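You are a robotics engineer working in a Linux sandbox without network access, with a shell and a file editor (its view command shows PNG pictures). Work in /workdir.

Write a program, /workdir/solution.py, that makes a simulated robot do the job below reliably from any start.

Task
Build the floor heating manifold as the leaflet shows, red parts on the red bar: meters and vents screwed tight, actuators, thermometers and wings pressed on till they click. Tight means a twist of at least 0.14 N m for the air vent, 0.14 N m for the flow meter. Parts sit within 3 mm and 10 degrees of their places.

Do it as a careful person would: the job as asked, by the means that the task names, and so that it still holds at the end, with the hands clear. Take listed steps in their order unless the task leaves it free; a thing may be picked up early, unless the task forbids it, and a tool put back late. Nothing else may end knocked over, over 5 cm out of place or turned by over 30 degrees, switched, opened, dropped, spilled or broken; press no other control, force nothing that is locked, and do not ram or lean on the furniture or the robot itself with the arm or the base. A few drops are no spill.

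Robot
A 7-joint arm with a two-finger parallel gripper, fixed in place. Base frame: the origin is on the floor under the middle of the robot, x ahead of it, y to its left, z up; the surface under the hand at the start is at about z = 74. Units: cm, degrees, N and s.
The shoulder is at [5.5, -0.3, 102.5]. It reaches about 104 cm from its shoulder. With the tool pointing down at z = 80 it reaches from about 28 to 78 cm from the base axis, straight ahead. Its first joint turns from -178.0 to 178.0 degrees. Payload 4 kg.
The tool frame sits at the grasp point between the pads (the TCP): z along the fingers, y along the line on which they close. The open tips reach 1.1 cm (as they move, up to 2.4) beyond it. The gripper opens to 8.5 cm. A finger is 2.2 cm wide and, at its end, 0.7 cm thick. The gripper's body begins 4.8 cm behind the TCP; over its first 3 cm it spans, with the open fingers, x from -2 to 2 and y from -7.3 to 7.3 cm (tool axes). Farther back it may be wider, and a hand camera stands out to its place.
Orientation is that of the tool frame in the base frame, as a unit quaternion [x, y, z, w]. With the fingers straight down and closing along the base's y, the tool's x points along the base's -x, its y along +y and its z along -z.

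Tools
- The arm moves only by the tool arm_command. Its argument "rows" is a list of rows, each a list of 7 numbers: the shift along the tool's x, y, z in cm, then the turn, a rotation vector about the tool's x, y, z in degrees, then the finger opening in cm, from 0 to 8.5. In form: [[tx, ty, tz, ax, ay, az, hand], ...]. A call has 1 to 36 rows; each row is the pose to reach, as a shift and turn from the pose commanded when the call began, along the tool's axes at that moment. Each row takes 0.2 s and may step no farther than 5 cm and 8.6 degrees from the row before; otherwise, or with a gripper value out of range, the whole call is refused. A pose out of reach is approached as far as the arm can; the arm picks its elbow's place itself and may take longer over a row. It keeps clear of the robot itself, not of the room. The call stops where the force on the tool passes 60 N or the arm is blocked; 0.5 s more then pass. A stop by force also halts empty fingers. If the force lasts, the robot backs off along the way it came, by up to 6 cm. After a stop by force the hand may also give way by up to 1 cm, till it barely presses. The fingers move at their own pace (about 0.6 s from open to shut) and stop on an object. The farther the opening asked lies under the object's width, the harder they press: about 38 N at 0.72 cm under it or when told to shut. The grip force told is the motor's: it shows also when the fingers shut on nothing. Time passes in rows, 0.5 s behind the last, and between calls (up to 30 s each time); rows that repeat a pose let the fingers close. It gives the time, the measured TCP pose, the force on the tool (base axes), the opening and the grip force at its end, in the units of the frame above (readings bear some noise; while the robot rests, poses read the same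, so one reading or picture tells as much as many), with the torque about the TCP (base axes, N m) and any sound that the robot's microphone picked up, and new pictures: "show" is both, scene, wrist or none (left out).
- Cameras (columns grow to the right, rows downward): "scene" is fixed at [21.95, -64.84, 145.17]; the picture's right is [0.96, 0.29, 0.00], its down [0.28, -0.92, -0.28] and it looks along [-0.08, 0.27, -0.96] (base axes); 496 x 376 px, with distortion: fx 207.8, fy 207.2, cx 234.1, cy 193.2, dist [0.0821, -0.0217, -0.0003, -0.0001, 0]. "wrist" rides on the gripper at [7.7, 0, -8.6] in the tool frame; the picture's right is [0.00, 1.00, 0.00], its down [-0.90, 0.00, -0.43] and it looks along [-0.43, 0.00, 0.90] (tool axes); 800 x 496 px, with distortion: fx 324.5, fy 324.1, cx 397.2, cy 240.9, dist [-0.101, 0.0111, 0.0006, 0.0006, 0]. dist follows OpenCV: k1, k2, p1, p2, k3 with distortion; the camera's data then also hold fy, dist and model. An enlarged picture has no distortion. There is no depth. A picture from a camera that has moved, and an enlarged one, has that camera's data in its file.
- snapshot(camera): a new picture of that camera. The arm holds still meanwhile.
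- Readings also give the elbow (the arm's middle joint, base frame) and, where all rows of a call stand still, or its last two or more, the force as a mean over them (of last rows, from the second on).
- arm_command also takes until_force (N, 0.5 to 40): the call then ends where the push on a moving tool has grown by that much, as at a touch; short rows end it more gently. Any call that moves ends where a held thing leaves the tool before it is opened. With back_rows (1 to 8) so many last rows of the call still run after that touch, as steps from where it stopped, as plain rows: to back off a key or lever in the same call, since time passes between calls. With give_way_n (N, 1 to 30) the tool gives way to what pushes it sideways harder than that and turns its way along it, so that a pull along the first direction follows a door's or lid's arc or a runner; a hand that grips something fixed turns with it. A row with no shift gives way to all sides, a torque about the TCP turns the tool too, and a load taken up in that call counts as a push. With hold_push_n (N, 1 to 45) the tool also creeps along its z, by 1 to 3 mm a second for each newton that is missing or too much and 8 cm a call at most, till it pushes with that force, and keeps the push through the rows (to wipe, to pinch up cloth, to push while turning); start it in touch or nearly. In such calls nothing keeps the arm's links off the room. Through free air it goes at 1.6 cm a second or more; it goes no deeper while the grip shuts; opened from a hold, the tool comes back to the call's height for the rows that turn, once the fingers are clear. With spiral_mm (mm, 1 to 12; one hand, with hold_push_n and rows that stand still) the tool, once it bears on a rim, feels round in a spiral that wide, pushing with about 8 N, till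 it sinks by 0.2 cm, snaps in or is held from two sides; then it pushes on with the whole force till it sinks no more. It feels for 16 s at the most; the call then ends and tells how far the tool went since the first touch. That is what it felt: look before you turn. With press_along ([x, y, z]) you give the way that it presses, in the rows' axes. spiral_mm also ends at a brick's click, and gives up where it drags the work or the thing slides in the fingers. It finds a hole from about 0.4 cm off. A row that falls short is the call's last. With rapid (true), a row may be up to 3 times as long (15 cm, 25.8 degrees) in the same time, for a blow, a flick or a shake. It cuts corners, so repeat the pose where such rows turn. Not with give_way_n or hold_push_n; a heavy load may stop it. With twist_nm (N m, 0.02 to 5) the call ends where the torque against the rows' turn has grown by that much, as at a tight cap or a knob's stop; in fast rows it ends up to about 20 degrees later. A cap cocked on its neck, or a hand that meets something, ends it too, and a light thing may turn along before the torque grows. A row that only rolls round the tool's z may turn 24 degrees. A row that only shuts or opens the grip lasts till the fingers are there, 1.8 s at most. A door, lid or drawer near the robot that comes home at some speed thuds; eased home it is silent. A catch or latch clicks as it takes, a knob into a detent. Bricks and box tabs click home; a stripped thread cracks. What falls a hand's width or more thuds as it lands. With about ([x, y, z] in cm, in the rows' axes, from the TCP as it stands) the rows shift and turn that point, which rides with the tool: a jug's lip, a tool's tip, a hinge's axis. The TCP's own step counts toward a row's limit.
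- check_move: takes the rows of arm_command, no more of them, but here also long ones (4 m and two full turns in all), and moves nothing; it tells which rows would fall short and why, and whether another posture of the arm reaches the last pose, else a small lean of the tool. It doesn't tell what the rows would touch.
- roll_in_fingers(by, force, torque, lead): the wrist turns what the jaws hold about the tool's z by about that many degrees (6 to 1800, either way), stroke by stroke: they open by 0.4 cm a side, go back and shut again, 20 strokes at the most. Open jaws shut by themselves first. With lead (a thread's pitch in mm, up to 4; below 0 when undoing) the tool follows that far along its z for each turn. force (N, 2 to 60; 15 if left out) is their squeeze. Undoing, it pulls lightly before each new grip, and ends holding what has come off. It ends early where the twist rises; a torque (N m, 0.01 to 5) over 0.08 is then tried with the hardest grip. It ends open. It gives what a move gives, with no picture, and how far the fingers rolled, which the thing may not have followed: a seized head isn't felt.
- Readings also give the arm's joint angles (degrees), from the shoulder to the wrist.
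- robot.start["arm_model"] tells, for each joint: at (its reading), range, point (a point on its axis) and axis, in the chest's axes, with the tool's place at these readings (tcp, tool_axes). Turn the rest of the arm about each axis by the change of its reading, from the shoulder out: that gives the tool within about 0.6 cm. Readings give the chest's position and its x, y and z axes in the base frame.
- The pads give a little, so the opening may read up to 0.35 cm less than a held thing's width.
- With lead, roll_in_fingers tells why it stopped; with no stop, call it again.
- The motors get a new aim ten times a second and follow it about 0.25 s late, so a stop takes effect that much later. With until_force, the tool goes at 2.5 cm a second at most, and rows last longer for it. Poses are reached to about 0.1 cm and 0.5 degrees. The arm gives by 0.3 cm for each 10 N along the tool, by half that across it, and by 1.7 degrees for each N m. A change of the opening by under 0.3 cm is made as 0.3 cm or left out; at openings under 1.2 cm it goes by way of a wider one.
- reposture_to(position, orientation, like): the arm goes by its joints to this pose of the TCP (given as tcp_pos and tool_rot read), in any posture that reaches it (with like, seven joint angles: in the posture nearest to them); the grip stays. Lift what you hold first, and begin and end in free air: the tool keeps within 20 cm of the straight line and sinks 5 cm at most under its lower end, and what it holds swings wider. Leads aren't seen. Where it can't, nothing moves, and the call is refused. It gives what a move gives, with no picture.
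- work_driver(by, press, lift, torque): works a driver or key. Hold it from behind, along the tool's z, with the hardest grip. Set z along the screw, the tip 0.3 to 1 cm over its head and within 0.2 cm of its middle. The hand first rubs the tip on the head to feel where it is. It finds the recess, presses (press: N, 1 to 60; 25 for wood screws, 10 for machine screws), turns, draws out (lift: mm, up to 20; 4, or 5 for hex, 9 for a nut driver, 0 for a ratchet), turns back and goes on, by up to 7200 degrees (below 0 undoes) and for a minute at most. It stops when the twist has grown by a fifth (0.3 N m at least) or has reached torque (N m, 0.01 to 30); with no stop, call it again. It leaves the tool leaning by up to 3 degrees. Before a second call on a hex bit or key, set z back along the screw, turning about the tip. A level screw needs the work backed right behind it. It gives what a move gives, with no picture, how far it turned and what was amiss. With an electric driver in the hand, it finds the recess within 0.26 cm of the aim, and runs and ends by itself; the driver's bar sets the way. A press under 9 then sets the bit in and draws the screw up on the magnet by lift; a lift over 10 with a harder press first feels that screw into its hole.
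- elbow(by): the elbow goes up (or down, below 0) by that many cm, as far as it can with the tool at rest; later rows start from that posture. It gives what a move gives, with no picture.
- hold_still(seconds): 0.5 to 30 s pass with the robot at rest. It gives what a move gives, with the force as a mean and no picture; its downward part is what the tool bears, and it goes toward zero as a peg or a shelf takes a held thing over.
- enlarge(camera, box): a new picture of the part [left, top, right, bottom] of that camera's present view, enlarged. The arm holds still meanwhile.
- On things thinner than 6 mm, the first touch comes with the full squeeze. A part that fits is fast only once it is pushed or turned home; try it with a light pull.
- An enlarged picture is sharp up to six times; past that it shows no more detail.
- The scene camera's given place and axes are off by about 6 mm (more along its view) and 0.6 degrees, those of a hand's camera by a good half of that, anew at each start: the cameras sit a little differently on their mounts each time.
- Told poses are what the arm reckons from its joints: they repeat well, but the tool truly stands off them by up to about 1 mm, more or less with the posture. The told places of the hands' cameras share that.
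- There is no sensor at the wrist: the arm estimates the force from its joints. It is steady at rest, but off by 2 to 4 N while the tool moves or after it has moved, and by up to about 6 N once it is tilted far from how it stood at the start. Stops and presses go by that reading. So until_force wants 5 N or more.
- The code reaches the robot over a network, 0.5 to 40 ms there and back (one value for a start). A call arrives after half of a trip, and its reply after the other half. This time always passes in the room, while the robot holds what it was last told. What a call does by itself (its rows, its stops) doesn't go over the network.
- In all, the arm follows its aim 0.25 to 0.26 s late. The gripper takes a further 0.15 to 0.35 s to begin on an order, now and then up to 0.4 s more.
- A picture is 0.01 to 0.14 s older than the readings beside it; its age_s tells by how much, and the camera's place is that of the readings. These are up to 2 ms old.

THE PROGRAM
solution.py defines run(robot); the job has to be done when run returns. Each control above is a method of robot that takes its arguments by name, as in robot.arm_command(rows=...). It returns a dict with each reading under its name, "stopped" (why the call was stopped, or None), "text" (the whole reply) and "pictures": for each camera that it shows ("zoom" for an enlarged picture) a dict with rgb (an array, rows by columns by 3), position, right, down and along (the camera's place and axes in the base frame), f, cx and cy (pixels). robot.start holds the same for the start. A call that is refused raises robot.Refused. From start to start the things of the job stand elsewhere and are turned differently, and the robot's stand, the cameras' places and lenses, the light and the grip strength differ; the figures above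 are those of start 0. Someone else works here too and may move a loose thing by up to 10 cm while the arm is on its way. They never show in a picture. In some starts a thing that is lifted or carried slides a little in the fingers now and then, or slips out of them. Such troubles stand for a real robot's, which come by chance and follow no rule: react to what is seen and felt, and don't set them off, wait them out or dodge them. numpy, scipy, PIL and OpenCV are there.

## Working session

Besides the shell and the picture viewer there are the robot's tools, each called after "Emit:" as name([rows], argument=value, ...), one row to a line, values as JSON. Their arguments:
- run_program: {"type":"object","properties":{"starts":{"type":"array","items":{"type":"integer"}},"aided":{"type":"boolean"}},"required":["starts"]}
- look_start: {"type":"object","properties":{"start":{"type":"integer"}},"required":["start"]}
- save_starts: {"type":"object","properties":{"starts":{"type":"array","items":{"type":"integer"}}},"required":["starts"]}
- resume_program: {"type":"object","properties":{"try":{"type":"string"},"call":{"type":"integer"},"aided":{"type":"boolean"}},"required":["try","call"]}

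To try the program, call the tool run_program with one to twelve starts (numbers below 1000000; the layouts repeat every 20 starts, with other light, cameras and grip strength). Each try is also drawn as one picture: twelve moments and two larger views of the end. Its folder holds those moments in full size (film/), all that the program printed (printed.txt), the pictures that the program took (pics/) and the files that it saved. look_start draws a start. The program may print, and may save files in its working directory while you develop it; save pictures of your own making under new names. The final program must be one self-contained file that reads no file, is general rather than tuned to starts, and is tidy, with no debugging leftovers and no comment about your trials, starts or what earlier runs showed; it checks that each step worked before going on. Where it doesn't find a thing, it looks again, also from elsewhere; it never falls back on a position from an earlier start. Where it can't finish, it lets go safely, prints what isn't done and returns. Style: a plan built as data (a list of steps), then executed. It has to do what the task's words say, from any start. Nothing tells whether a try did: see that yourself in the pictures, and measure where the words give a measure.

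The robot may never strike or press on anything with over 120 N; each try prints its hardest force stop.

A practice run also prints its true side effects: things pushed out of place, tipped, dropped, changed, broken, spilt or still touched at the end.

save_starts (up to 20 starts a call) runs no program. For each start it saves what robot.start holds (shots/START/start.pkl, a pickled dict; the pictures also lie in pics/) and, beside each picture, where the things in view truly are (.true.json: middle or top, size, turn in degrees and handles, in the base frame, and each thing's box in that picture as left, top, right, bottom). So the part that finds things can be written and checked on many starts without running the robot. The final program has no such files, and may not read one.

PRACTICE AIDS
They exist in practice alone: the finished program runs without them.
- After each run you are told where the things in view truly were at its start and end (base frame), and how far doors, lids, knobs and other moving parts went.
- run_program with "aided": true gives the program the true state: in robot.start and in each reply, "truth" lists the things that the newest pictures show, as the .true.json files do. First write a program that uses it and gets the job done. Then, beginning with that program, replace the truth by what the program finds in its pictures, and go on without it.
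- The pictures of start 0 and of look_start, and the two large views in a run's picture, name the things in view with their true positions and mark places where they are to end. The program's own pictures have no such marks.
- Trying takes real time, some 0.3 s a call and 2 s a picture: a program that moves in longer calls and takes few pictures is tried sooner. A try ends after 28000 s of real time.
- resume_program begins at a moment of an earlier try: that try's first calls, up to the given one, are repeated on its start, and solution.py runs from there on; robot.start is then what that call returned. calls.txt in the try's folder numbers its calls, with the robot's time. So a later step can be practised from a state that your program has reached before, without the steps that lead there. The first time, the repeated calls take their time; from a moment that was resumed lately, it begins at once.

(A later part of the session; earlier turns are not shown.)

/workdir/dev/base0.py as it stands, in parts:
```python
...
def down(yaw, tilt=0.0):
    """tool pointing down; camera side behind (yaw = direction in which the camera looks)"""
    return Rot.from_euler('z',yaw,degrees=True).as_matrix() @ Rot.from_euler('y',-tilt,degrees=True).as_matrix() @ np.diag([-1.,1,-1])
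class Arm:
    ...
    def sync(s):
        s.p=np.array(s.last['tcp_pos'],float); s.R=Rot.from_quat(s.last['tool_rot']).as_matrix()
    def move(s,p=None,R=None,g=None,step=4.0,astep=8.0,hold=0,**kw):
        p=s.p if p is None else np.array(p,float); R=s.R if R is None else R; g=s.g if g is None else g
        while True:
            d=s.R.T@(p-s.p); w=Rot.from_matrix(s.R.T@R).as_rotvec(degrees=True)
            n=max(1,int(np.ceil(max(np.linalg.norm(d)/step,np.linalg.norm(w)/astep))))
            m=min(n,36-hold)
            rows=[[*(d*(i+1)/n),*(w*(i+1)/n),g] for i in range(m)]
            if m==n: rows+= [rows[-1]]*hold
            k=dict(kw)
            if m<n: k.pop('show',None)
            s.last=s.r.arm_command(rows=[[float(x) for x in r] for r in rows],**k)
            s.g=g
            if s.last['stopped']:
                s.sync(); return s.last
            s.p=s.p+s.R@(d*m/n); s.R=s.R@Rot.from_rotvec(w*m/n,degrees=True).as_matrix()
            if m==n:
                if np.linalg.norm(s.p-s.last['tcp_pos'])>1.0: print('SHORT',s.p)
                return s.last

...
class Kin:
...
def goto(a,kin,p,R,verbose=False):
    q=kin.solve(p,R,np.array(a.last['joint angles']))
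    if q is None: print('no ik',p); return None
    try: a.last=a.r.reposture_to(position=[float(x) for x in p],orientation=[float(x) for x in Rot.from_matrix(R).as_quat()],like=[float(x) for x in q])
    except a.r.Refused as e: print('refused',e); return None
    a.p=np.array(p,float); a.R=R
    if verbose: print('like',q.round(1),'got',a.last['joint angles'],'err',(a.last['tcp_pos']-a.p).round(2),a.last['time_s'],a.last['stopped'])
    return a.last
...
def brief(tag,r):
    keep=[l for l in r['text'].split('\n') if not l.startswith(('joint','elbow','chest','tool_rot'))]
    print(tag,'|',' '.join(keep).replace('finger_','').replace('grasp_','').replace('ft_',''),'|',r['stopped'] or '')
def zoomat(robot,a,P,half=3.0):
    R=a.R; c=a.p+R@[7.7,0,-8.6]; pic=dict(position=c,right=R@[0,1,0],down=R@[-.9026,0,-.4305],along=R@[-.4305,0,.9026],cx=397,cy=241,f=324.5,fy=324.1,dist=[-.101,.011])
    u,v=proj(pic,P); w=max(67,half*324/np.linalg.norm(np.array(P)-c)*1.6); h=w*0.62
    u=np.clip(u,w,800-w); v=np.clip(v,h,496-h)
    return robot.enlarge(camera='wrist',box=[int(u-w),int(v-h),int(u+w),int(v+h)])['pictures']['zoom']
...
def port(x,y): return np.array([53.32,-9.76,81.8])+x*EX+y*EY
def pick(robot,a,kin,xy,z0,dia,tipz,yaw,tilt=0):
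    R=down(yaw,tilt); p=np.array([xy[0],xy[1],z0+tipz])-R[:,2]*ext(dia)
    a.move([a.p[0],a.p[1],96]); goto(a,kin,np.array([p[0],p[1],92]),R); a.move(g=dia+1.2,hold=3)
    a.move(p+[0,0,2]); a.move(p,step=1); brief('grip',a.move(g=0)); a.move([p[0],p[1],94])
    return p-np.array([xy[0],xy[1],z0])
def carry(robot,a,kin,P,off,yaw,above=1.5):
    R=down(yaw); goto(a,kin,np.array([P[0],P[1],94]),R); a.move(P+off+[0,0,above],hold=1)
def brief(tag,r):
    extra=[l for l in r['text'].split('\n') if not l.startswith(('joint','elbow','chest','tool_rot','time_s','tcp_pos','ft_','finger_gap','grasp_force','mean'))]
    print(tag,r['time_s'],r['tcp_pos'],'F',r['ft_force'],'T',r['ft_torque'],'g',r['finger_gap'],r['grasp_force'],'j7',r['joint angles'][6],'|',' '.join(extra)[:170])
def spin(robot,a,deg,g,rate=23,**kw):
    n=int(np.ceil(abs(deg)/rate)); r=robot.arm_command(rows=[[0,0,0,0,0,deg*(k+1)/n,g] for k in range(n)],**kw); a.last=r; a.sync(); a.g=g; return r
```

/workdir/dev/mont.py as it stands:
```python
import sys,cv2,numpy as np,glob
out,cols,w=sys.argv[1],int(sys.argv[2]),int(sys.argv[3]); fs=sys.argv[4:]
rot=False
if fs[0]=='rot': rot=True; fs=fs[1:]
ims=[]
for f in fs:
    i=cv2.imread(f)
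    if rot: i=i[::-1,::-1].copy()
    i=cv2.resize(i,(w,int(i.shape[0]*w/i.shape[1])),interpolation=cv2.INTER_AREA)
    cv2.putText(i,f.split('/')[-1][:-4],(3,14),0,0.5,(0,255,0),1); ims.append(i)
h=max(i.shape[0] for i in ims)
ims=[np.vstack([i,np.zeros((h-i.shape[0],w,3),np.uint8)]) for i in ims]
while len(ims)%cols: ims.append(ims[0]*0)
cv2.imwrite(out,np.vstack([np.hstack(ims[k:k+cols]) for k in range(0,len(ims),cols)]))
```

View /workdir/v/a.png

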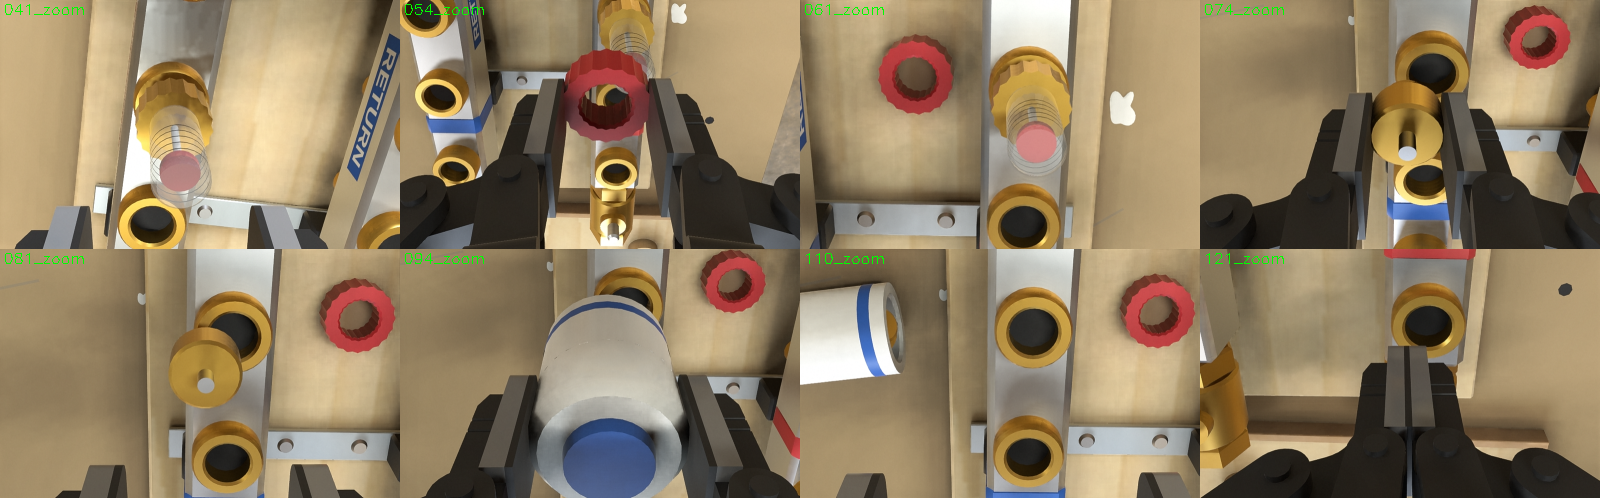

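```bash
cd /workdir; ls dev runs
python3 - <<'EOF'
s=open('/workdir/dev/base0.py').read()
s=s.replace("print('SHORT',s.p,s.last['text']); s.sync()","print('SHORT',s.p)")
open('/workdir/dev/base0.py','w').write(s)
EOF
cat dev/base0.py > solution.py; cat >> solution.py <<'EOF'
def screw(robot,a,dia,n):
    for i in range(n):
        a.move(g=dia+0.8); j=a.last['joint angles'][6]
        r=spin(robot,a,j-150,dia+0.8); a.move(g=0)
        r=spin(robot,a,300,0,hold_push_n=6,twist_nm=0.15); brief('stroke',r)
        if r['stopped']: break
def run(robot):
    a=Arm(robot); kin=Kin(robot.start)
    off=pick(robot,a,kin,(58,24.5),74.6,2.5,1.2,200)
    P=port(0,-5); carry(robot,a,kin,P,off,92)
    brief('down',a.move(P+off-[0,0,1.2],step=0.2,until_force=6)); a.sync()
    screw(robot,a,2.5,7)
    a.move(g=3.3); spin(robot,a,a.last['joint angles'][6]-100,3.3); a.move(g=0); brief('base',robot.hold_still(seconds=0.5))
    for i in range(8): brief('t%d'%i,spin(robot,a,3,0,rate=3))
    a.move(g=3.5); a.move(a.p+[0,0,8]); zoomat(robot,a,P+[0,0,2],4)
    for name,xy,dia,tip,P,h,F,yaw in (('therm',(39.6,21.6),4.0,1.4,port(-10.5,-5),0,40,150),('ring',(54.9,30.9),3.0,0.3,port(0,-5),5.3,5,190),('insert',(50.3,-45.3),2.3,1.0,port(0,5),0,5,170),('act',(58,-32.5),4.0,3.0,port(0,5),1.6,40,170)):
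        off=pick(robot,a,kin,xy,74.6,dia,tip,yaw); carry(robot,a,kin,P+[0,0,h],off,92,0.8); zoomat(robot,a,P+[0,0,2+h],4)
        r=a.move(P+off-[0,0,1.2],step=0.3,until_force=6); brief(name+' touch, bottom %.2f'%(r['tcp_pos'][2]-off[2]),r)
        for k in range(7 if F>10 else 1):
            r=a.move(a.p-[0,0,0.25],hold=1); brief(' push %.2f'%(r['tcp_pos'][2]-off[2]),r)
            if r['ft_force'][2]>F: break
        a.move(np.array(a.last['tcp_pos'])); a.move(g=dia+1); a.move(a.p+[0,0,8]); zoomat(robot,a,P+[0,0,2],4)
    goto(a,kin,np.array([52,-25,100]),down(180,-15))
    for r in (robot.snapshot(camera='wrist'),robot.snapshot(camera='scene')):
        print([t for t in r.get('truth',[]) if t['name'].split()[-1] not in ('ring','meter','vent','insert','actuator','thermometer','wing')])
EOF
```

```text
dev:
base0.py
meas1.py
meas2.py
meas3.py
mont.py
x5.pkl

runs:
002_start3
003_start3
004_start3
005_start5
006_start5
007_start5
```

Emit:
run_program(starts=[5], aided=true)

```text
start 5: the program ran to its end; ended at 161 s after 108 calls; force stops 0; side effects: none; picture: runs/008_start5/film.png
truly, at the start (base frame, cm): heating manifold middle [53.2, -7.3, 78.1], turned -88.0 degrees; locking ring middle [54.9, 30.9, 75.2], turned -92.0 degrees; valve insert middle [48.4, -31.9, 76.1], turned 54.0 degrees; locking ring middle [45.9, 18.8, 75.2], turned 96.0 degrees; valve insert middle [50.3, -45.3, 76.0], turned 99.0 degrees; valve insert middle [57.9, -46.9, 76.0], turned -18.0 degrees; locking ring middle [50.6, 29.6, 75.2], turned -93.0 degrees; air vent middle [42.2, 30.2, 76.2], turned -78.0 degrees; flow meter middle [64.9, 34.6, 75.6], turned -3.0 degrees; pipe thermometer middle [39.6, 21.6, 76.0], turned 14.0 degrees; air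 vent middle [39.4, -40.2, 77.4], turned -142.0 degrees; pipe thermometer middle [51.1, -51.4, 76.0], turned 64.0 degrees; valve actuator middle [44.7, -50.3, 76.6], turned 77.0 degrees; valve wing middle [67.4, -44.7, 74.9], turned 114.0 degrees; valve actuator middle [58.0, -32.5, 77.4], turned -90.0 degrees; flow meter middle [58.0, 24.5, 77.7], turned -90.0 degrees
truly, at the end (base frame, cm): heating manifold middle [53.2, -7.3, 78.1], turned -88.0 degrees; locking ring middle [48.3, -10.0, 84.5], turned 170.0 degrees; valve insert middle [48.4, -31.9, 76.1], turned 54.0 degrees; locking ring middle [45.9, 18.8, 75.2], turned 96.0 degrees; valve insert middle [57.9, -46.9, 76.0], turned -18.0 degrees; locking ring middle [50.6, 29.6, 75.2], turned -93.0 degrees; air vent middle [42.3, 29.9, 76.2], turned -51.0 degrees; flow meter middle [65.0, 34.8, 75.6], turned 33.0 degrees; pipe thermometer middle [48.0, 0.5, 82.3], turned -43.0 degrees; air vent middle [39.4, -40.2, 77.4], turned -142.0 degrees; pipe thermometer middle [51.1, -51.4, 76.0], turned 64.0 degrees; valve actuator middle [44.4, -50.2, 76.6], turned 166.0 degrees; valve wing middle [67.4, -44.7, 74.9], turned 114.0 degrees; valve actuator middle [58.3, -9.7, 83.7], turned -168.0 degrees; flow meter middle [48.3, -10.0, 84.6], turned 129.0 degrees; valve wing middle [66.6, 17.9, 74.9], turned -127.0 degrees
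 push 80.92 68.9 [48.04, 0.51, 84.58] F [-4.5, -1.6, 23.8] T [-0.1, 0.08, 0.21] g 3.99 41.5 j7 -87.2 | heard: snap
grip 82.0 [54.87, 30.9, 77.28] F [-0.1, -1.3, 1.3] T [0.12, 0.09, 0.02] g 2.9 42.2 j7 -22.6 | 
ring touch, bottom 83.80 91.6 [48.32, -9.95, 86.47] F [-0.1, -0.3, 2.6] T [-0.05, 0.06, 0.12] g 2.9 41.4 j7 -73.9 | stopped in row 16: the force on the tool changed by as much as was asked; the commanded pose now lies on the row's line, as far along as the tool got
 push 83.80 92.5 [48.32, -9.94, 86.47] F [-1.3, -0.1, 6.2] T [-0.04, 0.07, 0.13] g 2.9 41.6 j7 -73.9 | 
grip 107.3 [50.27, -45.28, 77.99] F [0.1, -0.2, 1.3] T [0.08, 0.12, 0.07] g 2.27 42.2 j7 35.9 | 
insert touch, bottom 81.37 118.1 [58.38, -9.63, 84.79] F [1.6, -0.9, 0.9] T [0.09, 0.16, 0.03] g 2.27 41.3 j7 -75.9 | stopped in row 7: the force on the tool changed by as much as was asked; the commanded pose now lies on the row's line, as far along as the tool got
 push 81.37 119.0 [58.37, -9.63, 84.79] F [1.2, -1.6, 3.8] T [0.08, 0.18, 0.05] g 2.27 41.6 j7 -76.0 | 
grip 133.1 [58.02, -32.49, 79.84] F [-0.4, -1.5, 1.4] T [0.26, 0.01, 0.1] g 3.92 42.0 j7 21.7 | 
act touch, bottom 81.15 144.3 [58.29, -9.61, 86.41] F [0.4, -0.4, 1.0] T [0.01, 0.11, 0.04] g 3.92 41.5 j7 -76.1 | stopped in row 12: the force on the tool changed by as much as was asked; the commanded pose now lies on the row's line, as far along as the tool got
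 push 81.15 145.2 [58.31, -9.61, 86.41] F [0.1, -0.2, 3.9] T [0.02, 0.14, 0.07] g 3.92 41.8 j7 -76.0 | 
 push 81.12 146.1 [58.35, -9.61, 86.38] F [-2.0, 0.1, 9.0] T [0.03, 0.18, 0.06] g 3.92 42.0 j7 -76.0 | 
 push 80.98 147.1 [58.34, -9.63, 86.24] F [-2.7, 0.0, 9.6] T [-0.01, 0.22, 0.1] g 3.92 41.7 j7 -76.0 | 
 push 80.93 148.0 [58.34, -9.64, 86.19] F [-3.8, 0.4, 13.2] T [0.02, 0.28, 0.1] g 3.92 41.9 j7 -76.0 | 
SHORT [58.29 -9.61 85.16]
 push 80.93 148.9 [58.33, -9.63, 86.19] F [-4.2, -0.1, 16.6] T [0.02, 0.3, 0.1] g 3.92 41.5 j7 -76.0 | 
SHORT [58.29 -9.61 84.91]
 push 80.92 149.8 [58.34, -9.64, 86.18] F [-6.1, 0.5, 20.6] T [0.12, 0.37, 0.08] g 3.92 41.7 j7 -75.9 | 
SHORT [58.29 -9.61 84.66]
 push 80.91 150.8 [58.33, -9.64, 86.17] F [-7.0, 0.0, 25.3] T [0.06, 0.42, 0.09] g 3.92 42.0 j7 -76.0 | 
[{'name': 'heating manifold', 'centre': [53.2, -7.3, 78.1], 'size': [33.0, 17.0, 8.2], 'yaw': -88.0, 'tilt': 0, 'foot_top_z': [74.0, 82.2]}]
[{'name': 'heating manifold', 'centre': [53.2, -7.3, 78.1], 'size': [33.0, 17.0, 8.2], 'yaw': -88.0, 'tilt': 0, 'foot_top_z': [74.0, 82.2]}]
```

```bash
cd /workdir; cut -c1-200 runs/008_start5/printed.txt | head -32; P=runs/008_start5/pics; python3 dev/mont.py v/a.png 3 480 $(ls $P/*zoom.png | head -9)
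```

```text
grip 13.0 [57.98, 24.55, 78.21] F [0.3, -1.1, 1.9] T [0.02, -0.03, 0.14] g 2.48 41.9 j7 -6.1 | 
down 22.8 [48.31, -9.95, 85.05] F [1.1, -1.4, 1.5] T [0.11, 0.04, 0.1] g 2.48 41.6 j7 -73.0 | stopped in row 12: the force on the tool changed by as much as was asked; the commanded pose now lies on t
stroke 29.9 [48.3, -9.98, 85.02] F [-0.5, -2.2, 0.8] T [0.22, 0.17, 0.05] g 2.48 41.8 j7 87.0 | stopped in row 1: the torque grew by the amount asked; the commanded pose is now the measured one
base 33.9 [48.31, -9.99, 85.04] F [1.2, 0.2, 1.0] T [0.14, -0.01, 0.11] g 2.48 41.8 j7 98.8 | 
t0 34.7 [48.31, -9.99, 85.04] F [1.6, -0.2, 0.6] T [0.05, 0.25, 0.06] g 2.48 41.5 j7 95.7 | 
t1 35.4 [48.31, -9.99, 85.04] F [0.9, -0.5, -0.2] T [-0.01, 0.25, 0.04] g 2.48 42.0 j7 93.0 | 
t2 36.1 [48.31, -10.0, 85.04] F [1.0, -0.4, 1.5] T [0.04, 0.18, 0.07] g 2.48 41.6 j7 90.3 | 
t3 36.8 [48.31, -10.0, 85.03] F [0.5, -0.7, 1.7] T [0.09, 0.06, 0.11] g 2.48 41.6 j7 87.8 | 
t4 37.5 [48.3, -10.0, 85.03] F [0.2, -0.2, 0.5] T [-0.03, 0.09, 0.05] g 2.48 42.1 j7 85.3 | 
t5 38.3 [48.3, -10.0, 85.03] F [0.7, -0.6, 0.9] T [0.13, 0.15, 0.05] g 2.48 42.3 j7 82.5 | 
t6 39.0 [48.3, -10.0, 85.03] F [1.2, -1.1, 1.0] T [0.18, 0.19, 0.01] g 2.48 41.8 j7 79.9 | 
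t7 39.7 [48.3, -10.01, 85.03] F [1.6, -0.8, 0.9] T [0.04, 0.26, 0.03] g 2.48 41.6 j7 77.5 | 
grip 55.9 [39.59, 21.53, 78.28] F [0.9, -1.0, 1.8] T [0.17, 0.16, 0.18] g 3.99 41.0 j7 -63.8 | 
therm touch, bottom 81.60 62.4 [48.04, 0.53, 85.26] F [1.6, -1.4, 1.6] T [0.12, 0.18, 0.04] g 3.99 42.2 j7 -87.6 | stopped in row 6: the force on the tool changed by as much as was asked; the commande
 push 81.60 63.4 [48.04, 0.52, 85.26] F [1.2, -2.3, 5.0] T [0.06, 0.11, 0.1] g 3.99 41.7 j7 -87.3 | 
 push 81.60 64.3 [48.04, 0.52, 85.26] F [0.2, -2.2, 9.2] T [0.09, 0.17, 0.09] g 3.99 42.1 j7 -87.3 | 
 push 81.47 65.2 [48.03, 0.52, 85.13] F [-1.2, -2.4, 13.2] T [0.09, 0.19, 0.08] g 3.99 41.6 j7 -87.3 | 
 push 81.42 66.1 [48.03, 0.52, 85.08] F [-2.3, -2.3, 17.5] T [0.05, 0.19, 0.07] g 3.99 41.3 j7 -87.3 | 
SHORT [48.04  0.53 84.01]
 push 81.36 67.0 [48.02, 0.5, 85.02] F [-3.2, -2.2, 21.4] T [0.03, 0.22, 0.07] g 3.99 41.5 j7 -87.3 | 
SHORT [48.04  0.53 83.76]
 push 81.29 68.0 [48.01, 0.5, 84.95] F [-4.6, -2.1, 25.4] T [0.02, 0.22, 0.08] g 3.99 41.8 j7 -87.3 | 
SHORT [48.04  0.53 83.51]
 push 80.92 68.9 [48.04, 0.51, 84.58] F [-4.5, -1.6, 23.8] T [-0.1, 0.08, 0.21] g 3.99 41.5 j7 -87.2 | heard: snap
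grip 82.0 [54.87, 30.9, 77.28] F [-0.1, -1.3, 1.3] T [0.12, 0.09, 0.02] g 2.9 42.2 j7 -22.6 | 
ring touch, bottom 83.80 91.6 [48.32, -9.95, 86.47] F [-0.1, -0.3, 2.6] T [-0.05, 0.06, 0.12] g 2.9 41.4 j7 -73.9 | stopped in row 16: the force on the tool changed by as much as was asked; the comman
 push 83.80 92.5 [48.32, -9.94, 86.47] F [-1.3, -0.1, 6.2] T [-0.04, 0.07, 0.13] g 2.9 41.6 j7 -73.9 | 
grip 107.3 [50.27, -45.28, 77.99] F [0.1, -0.2, 1.3] T [0.08, 0.12, 0.07] g 2.27 42.2 j7 35.9 | 
insert touch, bottom 81.37 118.1 [58.38, -9.63, 84.79] F [1.6, -0.9, 0.9] T [0.09, 0.16, 0.03] g 2.27 41.3 j7 -75.9 | stopped in row 7: the force on the tool changed by as much as was asked; the comma
 push 81.37 119.0 [58.37, -9.63, 84.79] F [1.2, -1.6, 3.8] T [0.08, 0.18, 0.05] g 2.27 41.6 j7 -76.0 | 
grip 133.1 [58.02, -32.49, 79.84] F [-0.4, -1.5, 1.4] T [0.26, 0.01, 0.1] g 3.92 42.0 j7 21.7 | 
act touch, bottom 81.15 144.3 [58.29, -9.61, 86.41] F [0.4, -0.4, 1.0] T [0.01, 0.11, 0.04] g 3.92 41.5 j7 -76.1 | stopped in row 12: the force on the tool changed by as much as was asked; the command
```

View /workdir/v/a.png

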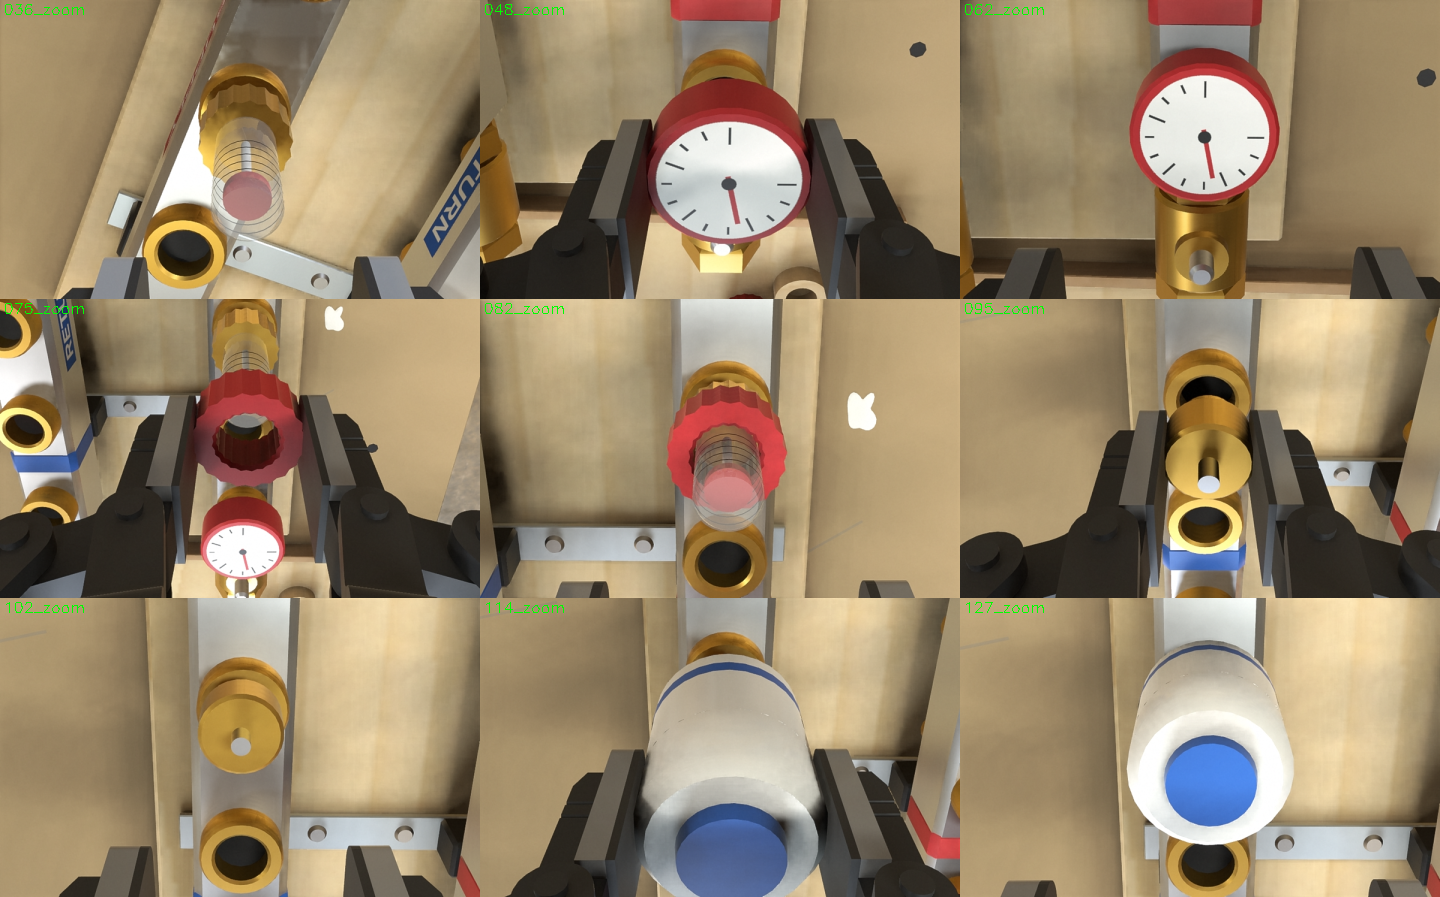

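```bash
cd /workdir; cat >> dev/base0.py <<'EOF'
def brief(tag,r):
    extra=[l[:48] for l in r['text'].split('\n') if not l.startswith(('joint','elbow','chest','tool_rot','time_s','tcp_pos','ft_','finger_gap','grasp_force','mean'))]
    print(tag,r['time_s'],r['tcp_pos'],'F',r['ft_force'],'T',r['ft_torque'][2],'g',r['finger_gap'],r['grasp_force'],'j3,7',r['joint angles'][2],r['joint angles'][6],'|',' ; '.join(extra))
EOF
cat dev/base0.py > solution.py; cat >> solution.py <<'EOF'
def screw(robot,a,dia,n):
    for i in range(n):
        a.move(g=dia+0.8); j=a.last['joint angles'][6]
        r=spin(robot,a,j-140,dia+0.8); brief('back',a.move(g=0))
        r=spin(robot,a,280,0,hold_push_n=5,twist_nm=0.3); brief('stroke',r)
        if r['stopped']: break
def run(robot):
    a=Arm(robot); kin=Kin(robot.start)
    off=pick(robot,a,kin,(58,24.5),74.6,2.5,1.2,200)
    P=port(0,-5); carry(robot,a,kin,P,off,92)
    brief('down',a.move(P+off-[0,0,1.2],step=0.2,until_force=6)); a.sync()
    screw(robot,a,2.5,7)
    a.move(g=3.3); spin(robot,a,a.last['joint angles'][6]-100,3.3); a.move(g=0); r=robot.hold_still(seconds=0.5); print(r['text'],list(r.keys()))
    for i in range(20): brief('t%d'%i,spin(robot,a,2 if i<4 else 10,0,rate=5))
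    a.move(g=3.5); a.move(a.p+[0,0,8]); zoomat(robot,a,P+[0,0,2],4)
    for name,xy,dia,tip,P,h,F,yaw in (('insert',(50.3,-45.3),2.3,1.2,port(0,5),0,20,170),('act',(58,-32.5),4.0,3.0,port(0,5),1.6,40,170)):
        off=pick(robot,a,kin,xy,74.6,dia,tip,yaw); carry(robot,a,kin,P+[0,0,h],off,92,0.8)
        r=a.move(P+off-[0,0,1.2],step=0.3,until_force=6); brief(name+' touch, bottom %.2f'%(r['tcp_pos'][2]-off[2]),r)
        for k in range(7):
            r=a.move(a.p-[0,0,0.3],hold=1); brief(' push %.2f'%(r['tcp_pos'][2]-off[2]),r)
            if r['ft_force'][2]>F: break
        a.move(np.array(a.last['tcp_pos'])); a.move(g=dia+1); a.move(a.p+[0,0,8]); zoomat(robot,a,P+[0,0,2],4)
    print('.'*3000)
EOF
```

```text
(no output)
```

Emit:
run_program(starts=[5,25], aided=true)

```text
start 5: the program ran to its end; ended at 198 s after 103 calls; force stops 0; side effects: none; picture: runs/009_start5/film.png
truly, at the start (base frame, cm): heating manifold middle [53.2, -7.3, 78.1], turned -88.0 degrees; locking ring middle [54.9, 30.9, 75.2], turned -92.0 degrees; valve insert middle [48.4, -31.9, 76.1], turned 54.0 degrees; locking ring middle [45.9, 18.8, 75.2], turned 96.0 degrees; valve insert middle [50.3, -45.3, 76.0], turned 99.0 degrees; valve insert middle [57.9, -46.9, 76.0], turned -18.0 degrees; locking ring middle [50.6, 29.6, 75.2], turned -93.0 degrees; air vent middle [42.2, 30.2, 76.2], turned -78.0 degrees; flow meter middle [64.9, 34.6, 75.6], turned -3.0 degrees; pipe thermometer middle [39.6, 21.6, 76.0], turned 14.0 degrees; air vent middle [39.4, -40.2, 77.4], turned -142.0 degrees; pipe thermometer middle [51.1, -51.4, 76.0], turned 64.0 degrees; valve actuator middle [44.7, -50.3, 76.6], turned 77.0 degrees; valve wing middle [67.4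, -44.7, 74.9], turned 114.0 degrees; valve actuator middle [58.0, -32.5, 77.4], turned -90.0 degrees; flow meter middle [58.0, 24.5, 77.7], turned -90.0 degrees
truly, at the end (base frame, cm): heating manifold middle [53.2, -7.3, 78.1], turned -88.0 degrees; locking ring middle [54.9, 30.9, 75.2], turned -92.0 degrees; locking ring middle [45.9, 18.8, 75.2], turned 96.0 degrees; locking ring middle [50.6, 29.6, 75.2], turned -93.0 degrees; air vent middle [42.3, 29.9, 76.2], turned -51.0 degrees; flow meter middle [64.9, 34.6, 75.6], turned 3.0 degrees; pipe thermometer middle [39.6, 21.6, 76.0], turned 14.0 degrees; air vent middle [39.4, -40.2, 77.4], turned -142.0 degrees; pipe thermometer middle [51.1, -51.4, 76.0], turned 64.0 degrees; valve actuator middle [44.4, -50.2, 76.6], turned 166.0 degrees; valve actuator middle [58.3, -9.7, 83.6], turned -168.0 degrees; flow meter middle [48.3, -10.0, 84.0], turned 163.0 degrees; valve wing middle [66.6, 17.9, 74.9], turned -127.0 degrees; valve actuator middle [59.9, -39.1, 76.6], turned 157.0 degrees; flow meter middle [55.1, 35.4, 75.8], turned -76.0 degrees; manifold leaflet middle [83.5, 3.2, 87.3], turned -99.0 degrees
...................................................................................................................................................................................................................................................................................................................................................................................................................................................................................................................................................................................................................................................................................................................................................................................................................................................................................................................................................................................................................................................................................................................................................................................................................................................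................................................................................................................................................................................................................................................................................................................................................................................................................................................................................................................................................................................................................................................................................................................................................................................................................................................................................................................................................................................................................................................................................................................................................................................................................................................................................................................................................

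start 25: the program ran to its end; ended at 201 s after 103 calls; force stops 0; side effects: none; picture: runs/009_start25/film.png
truly, at the start (base frame, cm): heating manifold middle [53.2, -7.3, 78.1], turned -88.0 degrees; locking ring middle [54.9, 30.9, 75.2], turned -92.0 degrees; valve insert middle [48.4, -31.9, 76.1], turned 54.0 degrees; locking ring middle [45.9, 18.8, 75.2], turned 96.0 degrees; valve insert middle [50.3, -45.3, 76.0], turned 99.0 degrees; valve insert middle [57.9, -46.9, 76.0], turned -18.0 degrees; locking ring middle [50.6, 29.6, 75.2], turned -93.0 degrees; air vent middle [42.2, 30.2, 76.2], turned -78.0 degrees; flow meter middle [64.9, 34.6, 75.6], turned -3.0 degrees; pipe thermometer middle [39.6, 21.6, 76.0], turned 14.0 degrees; air vent middle [39.4, -40.2, 77.4], turned -142.0 degrees; pipe thermometer middle [51.1, -51.4, 76.0], turned 64.0 degrees; valve actuator middle [44.7, -50.3, 76.6], turned 77.0 degrees; valve wing middle [67.4, -44.7, 74.9], turned 114.0 degrees; valve actuator middle [58.0, -32.5, 77.4], turned -90.0 degrees; flow meter middle [58.0, 24.5, 77.7], turned -90.0 degrees
truly, at the end (base frame, cm): heating manifold middle [53.3, -7.3, 78.1], turned -88.0 degrees; locking ring middle [54.9, 30.9, 75.2], turned -92.0 degrees; valve insert middle [48.4, -31.9, 76.1], turned 54.0 degrees; locking ring middle [45.9, 18.8, 75.2], turned 96.0 degrees; valve insert middle [57.9, -46.9, 76.0], turned -18.0 degrees; locking ring middle [50.6, 29.6, 75.2], turned -93.0 degrees; air vent middle [42.3, 30.0, 76.2], turned -51.0 degrees; flow meter middle [65.0, 34.8, 75.6], turned 35.0 degrees; pipe thermometer middle [39.6, 21.6, 76.0], turned 14.0 degrees; air vent middle [39.4, -40.2, 77.4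], turned -142.0 degrees; pipe thermometer middle [51.1, -51.4, 76.0], turned 64.0 degrees; valve actuator middle [44.4, -50.2, 76.6], turned 166.0 degrees; valve wing middle [67.4, -44.7, 74.9], turned 114.0 degrees; valve actuator middle [58.3, -9.7, 83.6], turned -168.0 degrees; flow meter middle [48.3, -10.0, 84.0], turned 143.0 degrees; valve wing middle [66.6, 17.9, 74.9], turned -127.0 degrees
............................................................................................................................................................................................................................................................................................................................................................................................................................................................................................................................................................................................................................................................................................................................................................................................................................................................................................................................................................................................................................................................................................................................................................................................................................................................................................................................................................................................................................................................................................................................................................................................................................................................................................................................................................................................................................................................................................................................................................................................................................................................................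.......................................................................................................................................................................................................................................................................................................................................................................................................................................................................................................................
```

```bash
cd /workdir; ls -ld --time-style=full-iso runs/009*/solution.py runs/010*/solution.py runs/009*/printed.txt runs/010*/printed.txt| awk '{print $7,$9}'; grep -v -E '^(tcp_pos|tool_rot|elbow|chest|SHORT|\.\.)' runs/009_start5/printed.txt | cut -c1-190
```

```text
15:03:54.861615593 runs/009_start25/printed.txt
14:59:48.728651913 runs/009_start25/solution.py
15:04:02.533615917 runs/009_start5/printed.txt
14:59:48.387999789 runs/009_start5/solution.py
grip 13.0 [57.98, 24.55, 78.21] F [0.3, -1.1, 1.9] T 0.14 g 2.48 41.9 j3,7 -1.2 -6.1 | 
down 22.5 [48.31, -9.95, 85.06] F [1.0, -0.7, 2.4] T 0.07 g 2.48 41.6 j3,7 1.9 -72.9 | stopped in row 11: the force on the tool changed
back 28.5 [48.28, -9.94, 85.16] F [-0.9, -0.5, 1.1] T 0.06 g 2.48 41.9 j3,7 -78.0 84.4 | 
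stroke 36.3 [48.28, -9.99, 85.03] F [-1.6, -1.7, 4.1] T 0.1 g 2.48 41.5 j3,7 0.2 -141.7 | 
back 42.9 [48.3, -9.97, 84.91] F [-0.5, -1.4, 0.9] T 0.17 g 2.48 42.0 j3,7 -86.0 81.8 | 
stroke 50.7 [48.31, -9.99, 84.77] F [-2.8, -1.3, 4.1] T 0.17 g 2.48 41.4 j3,7 -11.9 -148.3 | 
back 58.2 [48.27, -9.94, 84.63] F [-1.5, -2.5, 1.5] T 0.05 g 2.48 41.1 j3,7 -85.5 89.9 | 
stroke 66.0 [48.29, -9.97, 84.56] F [-2.3, -2.5, 4.4] T 0.11 g 2.48 41.6 j3,7 -11.6 -140.2 | 
back 73.2 [48.26, -9.94, 84.46] F [-1.1, -2.1, 1.8] T 0.05 g 2.48 41.9 j3,7 -90.8 87.4 | 
stroke 81.0 [48.29, -9.96, 84.34] F [-4.1, -1.5, 5.6] T 0.04 g 2.48 41.3 j3,7 -21.1 -146.9 | 
back 88.6 [48.31, -9.98, 84.22] F [-1.9, -2.5, 0.8] T 0.01 g 2.48 42.4 j3,7 -85.1 96.5 | 
stroke 102.0 [48.34, -9.93, 84.15] F [-1.6, -0.3, 6.2] T 0.08 g 2.48 42.3 j3,7 -12.3 -133.4 | 
back 109.3 [48.32, -9.98, 84.11] F [-1.2, -2.0, 3.8] T 0.05 g 2.48 42.0 j3,7 -84.3 90.2 | 
stroke 111.0 [48.3, -10.0, 84.12] F [0.9, 0.5, 0.6] T -0.06 g 2.48 41.6 j3,7 -77.8 58.7 | stopped in row 3: the torque grew by the amount 
time_s: 115.6
ft_force: [1.1, -0.7, 1.5]
mean force: [1.18, -0.59, 1.41]
ft_torque: [0.01, 0.23, 0.14]
finger_gap: 2.48
grasp_force: 41.6
joint angles: [-55.8, 66.8, -85.6, 103.9, 68.1, 80.5, 96.2]
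t0 116.3 [48.3, -9.96, 84.13] F [0.3, -0.1, 0.5] T 0.27 g 2.45 41.6 j3,7 -85.3 94.5 | 
t1 117.0 [48.3, -9.96, 84.13] F [0.6, -0.8, 0.9] T 0.35 g 2.45 41.4 j3,7 -84.9 92.6 | 
t2 117.8 [48.3, -9.96, 84.13] F [0.4, -1.2, 0.0] T 0.3 g 2.45 41.5 j3,7 -84.6 90.8 | 
t3 118.5 [48.3, -9.96, 84.13] F [-1.3, -1.0, 1.1] T 0.37 g 2.45 42.0 j3,7 -84.3 89.0 | 
t4 119.4 [48.28, -9.93, 84.13] F [-0.8, -0.2, 1.5] T 0.54 g 2.48 41.9 j3,7 -83.3 80.0 | 
t5 120.4 [48.31, -10.06, 84.12] F [1.7, -3.1, 0.5] T 0.38 g 2.48 41.9 j3,7 -81.5 70.7 | 
t6 121.4 [48.26, -9.98, 84.12] F [-0.5, -0.7, 0.2] T 0.5 g 2.48 41.7 j3,7 -80.4 61.4 | 
t7 122.3 [48.26, -10.02, 84.12] F [0.5, -0.9, -0.4] T 0.34 g 2.48 41.9 j3,7 -78.5 51.9 | 
t8 123.2 [48.25, -10.03, 84.12] F [0.5, -1.1, 0.5] T 0.38 g 2.45 41.9 j3,7 -77.3 42.9 | 
t9 124.1 [48.24, -10.0, 84.12] F [1.1, -0.8, 1.6] T 0.51 g 2.48 41.9 j3,7 -75.2 33.8 | 
t10 125.1 [48.24, -9.99, 84.11] F [2.3, 0.7, 0.7] T 0.34 g 2.48 42.0 j3,7 -74.0 24.6 | 
t11 126.1 [48.25, -9.97, 84.11] F [0.4, -1.6, 1.0] T 0.45 g 2.48 40.9 j3,7 -71.8 15.9 | 
t12 127.0 [48.24, -9.97, 84.13] F [0.3, -0.7, 0.4] T 0.25 g 2.48 41.3 j3,7 -69.5 6.8 | 
t13 127.9 [48.27, -9.96, 84.13] F [0.8, 0.0, 0.9] T 0.5 g 2.48 41.8 j3,7 -68.2 -1.6 | 
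t14 128.8 [48.28, -9.95, 84.12] F [0.1, -0.8, 0.4] T 0.44 g 2.48 41.8 j3,7 -65.7 -10.4 | 
t15 129.8 [48.27, -9.96, 84.12] F [0.8, -0.3, 1.0] T 0.5 g 2.48 42.3 j3,7 -64.4 -19.2 | 
t16 130.7 [48.24, -9.97, 84.12] F [-0.2, -1.3, 0.8] T 0.27 g 2.48 41.3 j3,7 -61.8 -27.7 | 
t17 131.7 [48.24, -9.97, 84.13] F [-2.8, 1.1, 0.7] T 0.33 g 2.45 41.9 j3,7 -59.1 -35.9 | 
t18 132.7 [48.28, -9.98, 84.12] F [0.0, -1.0, 0.7] T 0.38 g 2.48 41.8 j3,7 -57.5 -44.5 | 
t19 133.6 [48.31, -10.0, 84.12] F [0.5, -0.9, 0.9] T 0.34 g 2.48 41.6 j3,7 -54.6 -52.9 | 
grip 145.8 [50.31, -45.31, 78.22] F [-0.4, -0.4, 0.4] T 0.1 g 2.27 41.9 j3,7 -0.2 35.4 | 
insert touch, bottom 81.43 156.4 [58.33, -9.64, 85.05] F [2.2, -1.0, -2.4] T 0.14 g 2.27 41.9 j3,7 2.0 -76.2 | stopped in row 6: the force on the tool changed 
 push 81.43 157.3 [58.33, -9.64, 85.05] F [-0.1, -0.2, 3.1] T 0.12 g 2.27 41.7 j3,7 2.0 -76.2 | 
 push 81.43 158.3 [58.33, -9.64, 85.05] F [-1.6, 0.1, 8.3] T 0.12 g 2.27 41.7 j3,7 2.0 -76.2 | 
 push 81.22 159.2 [58.34, -9.68, 84.84] F [-1.4, -2.4, 9.7] T 0.13 g 2.27 41.6 j3,7 2.0 -76.2 | 
 push 81.18 160.1 [58.33, -9.68, 84.8] F [-3.1, -2.0, 14.1] T 0.13 g 2.27 41.8 j3,7 2.1 -76.2 | 
 push 80.96 161.0 [58.35, -9.67, 84.58] F [-4.2, -1.3, 16.8] T 0.05 g 2.27 42.6 j3,7 2.1 -76.2 | 
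 push 80.87 161.9 [58.36, -9.68, 84.49] F [-5.0, -1.0, 19.6] T 0.04 g 2.27 42.2 j3,7 2.1 -76.2 | 
 push 80.87 162.9 [58.36, -9.68, 84.49] F [-6.8, -0.7, 25.2] T 0.05 g 2.27 42.0 j3,7 2.1 -76.1 | 
grip 177.4 [57.97, -32.52, 79.88] F [0.6, -0.3, 1.3] T 0.05 g 3.92 41.7 j3,7 -1.2 21.7 | 
act touch, bottom 80.97 188.6 [58.3, -9.61, 86.23] F [1.7, -0.2, 1.7] T 0.0 g 3.92 41.8 j3,7 2.3 -76.0 | stopped in row 12: the force on the tool changed
 push 80.96 189.5 [58.33, -9.62, 86.22] F [0.7, -0.1, 5.7] T -0.01 g 3.92 42.4 j3,7 2.3 -76.0 | 
 push 80.95 190.5 [58.34, -9.64, 86.21] F [-1.0, 0.1, 10.8] T -0.02 g 3.92 41.9 j3,7 2.4 -75.9 | 
 push 80.94 191.4 [58.35, -9.65, 86.2] F [-2.6, 0.4, 15.8] T -0.02 g 3.92 42.0 j3,7 2.4 -75.9 | 
 push 80.93 192.3 [58.35, -9.64, 86.19] F [-3.7, 0.6, 19.0] T -0.01 g 3.92 41.7 j3,7 2.4 -76.0 | 
 push 80.83 193.2 [58.31, -9.65, 86.09] F [-7.0, 0.8, 25.0] T 0.13 g 3.92 41.9 j3,7 2.4 -75.9 | heard: snap
 push 80.83 194.2 [58.31, -9.65, 86.09] F [-8.3, 1.5, 30.1] T 0.12 g 3.92 41.8 j3,7 2.5 -75.9 | 
 push 80.83 195.1 [58.31, -9.65, 86.09] F [-9.9, 1.5, 35.2] T 0.12 g 3.92 42.4 j3,7 2.5 -75.9 | ls: cannot access 'runs/010*/solution.py': No such file or directory
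ls: cannot access 'runs/010*/printed.txt': No such file or directory
```

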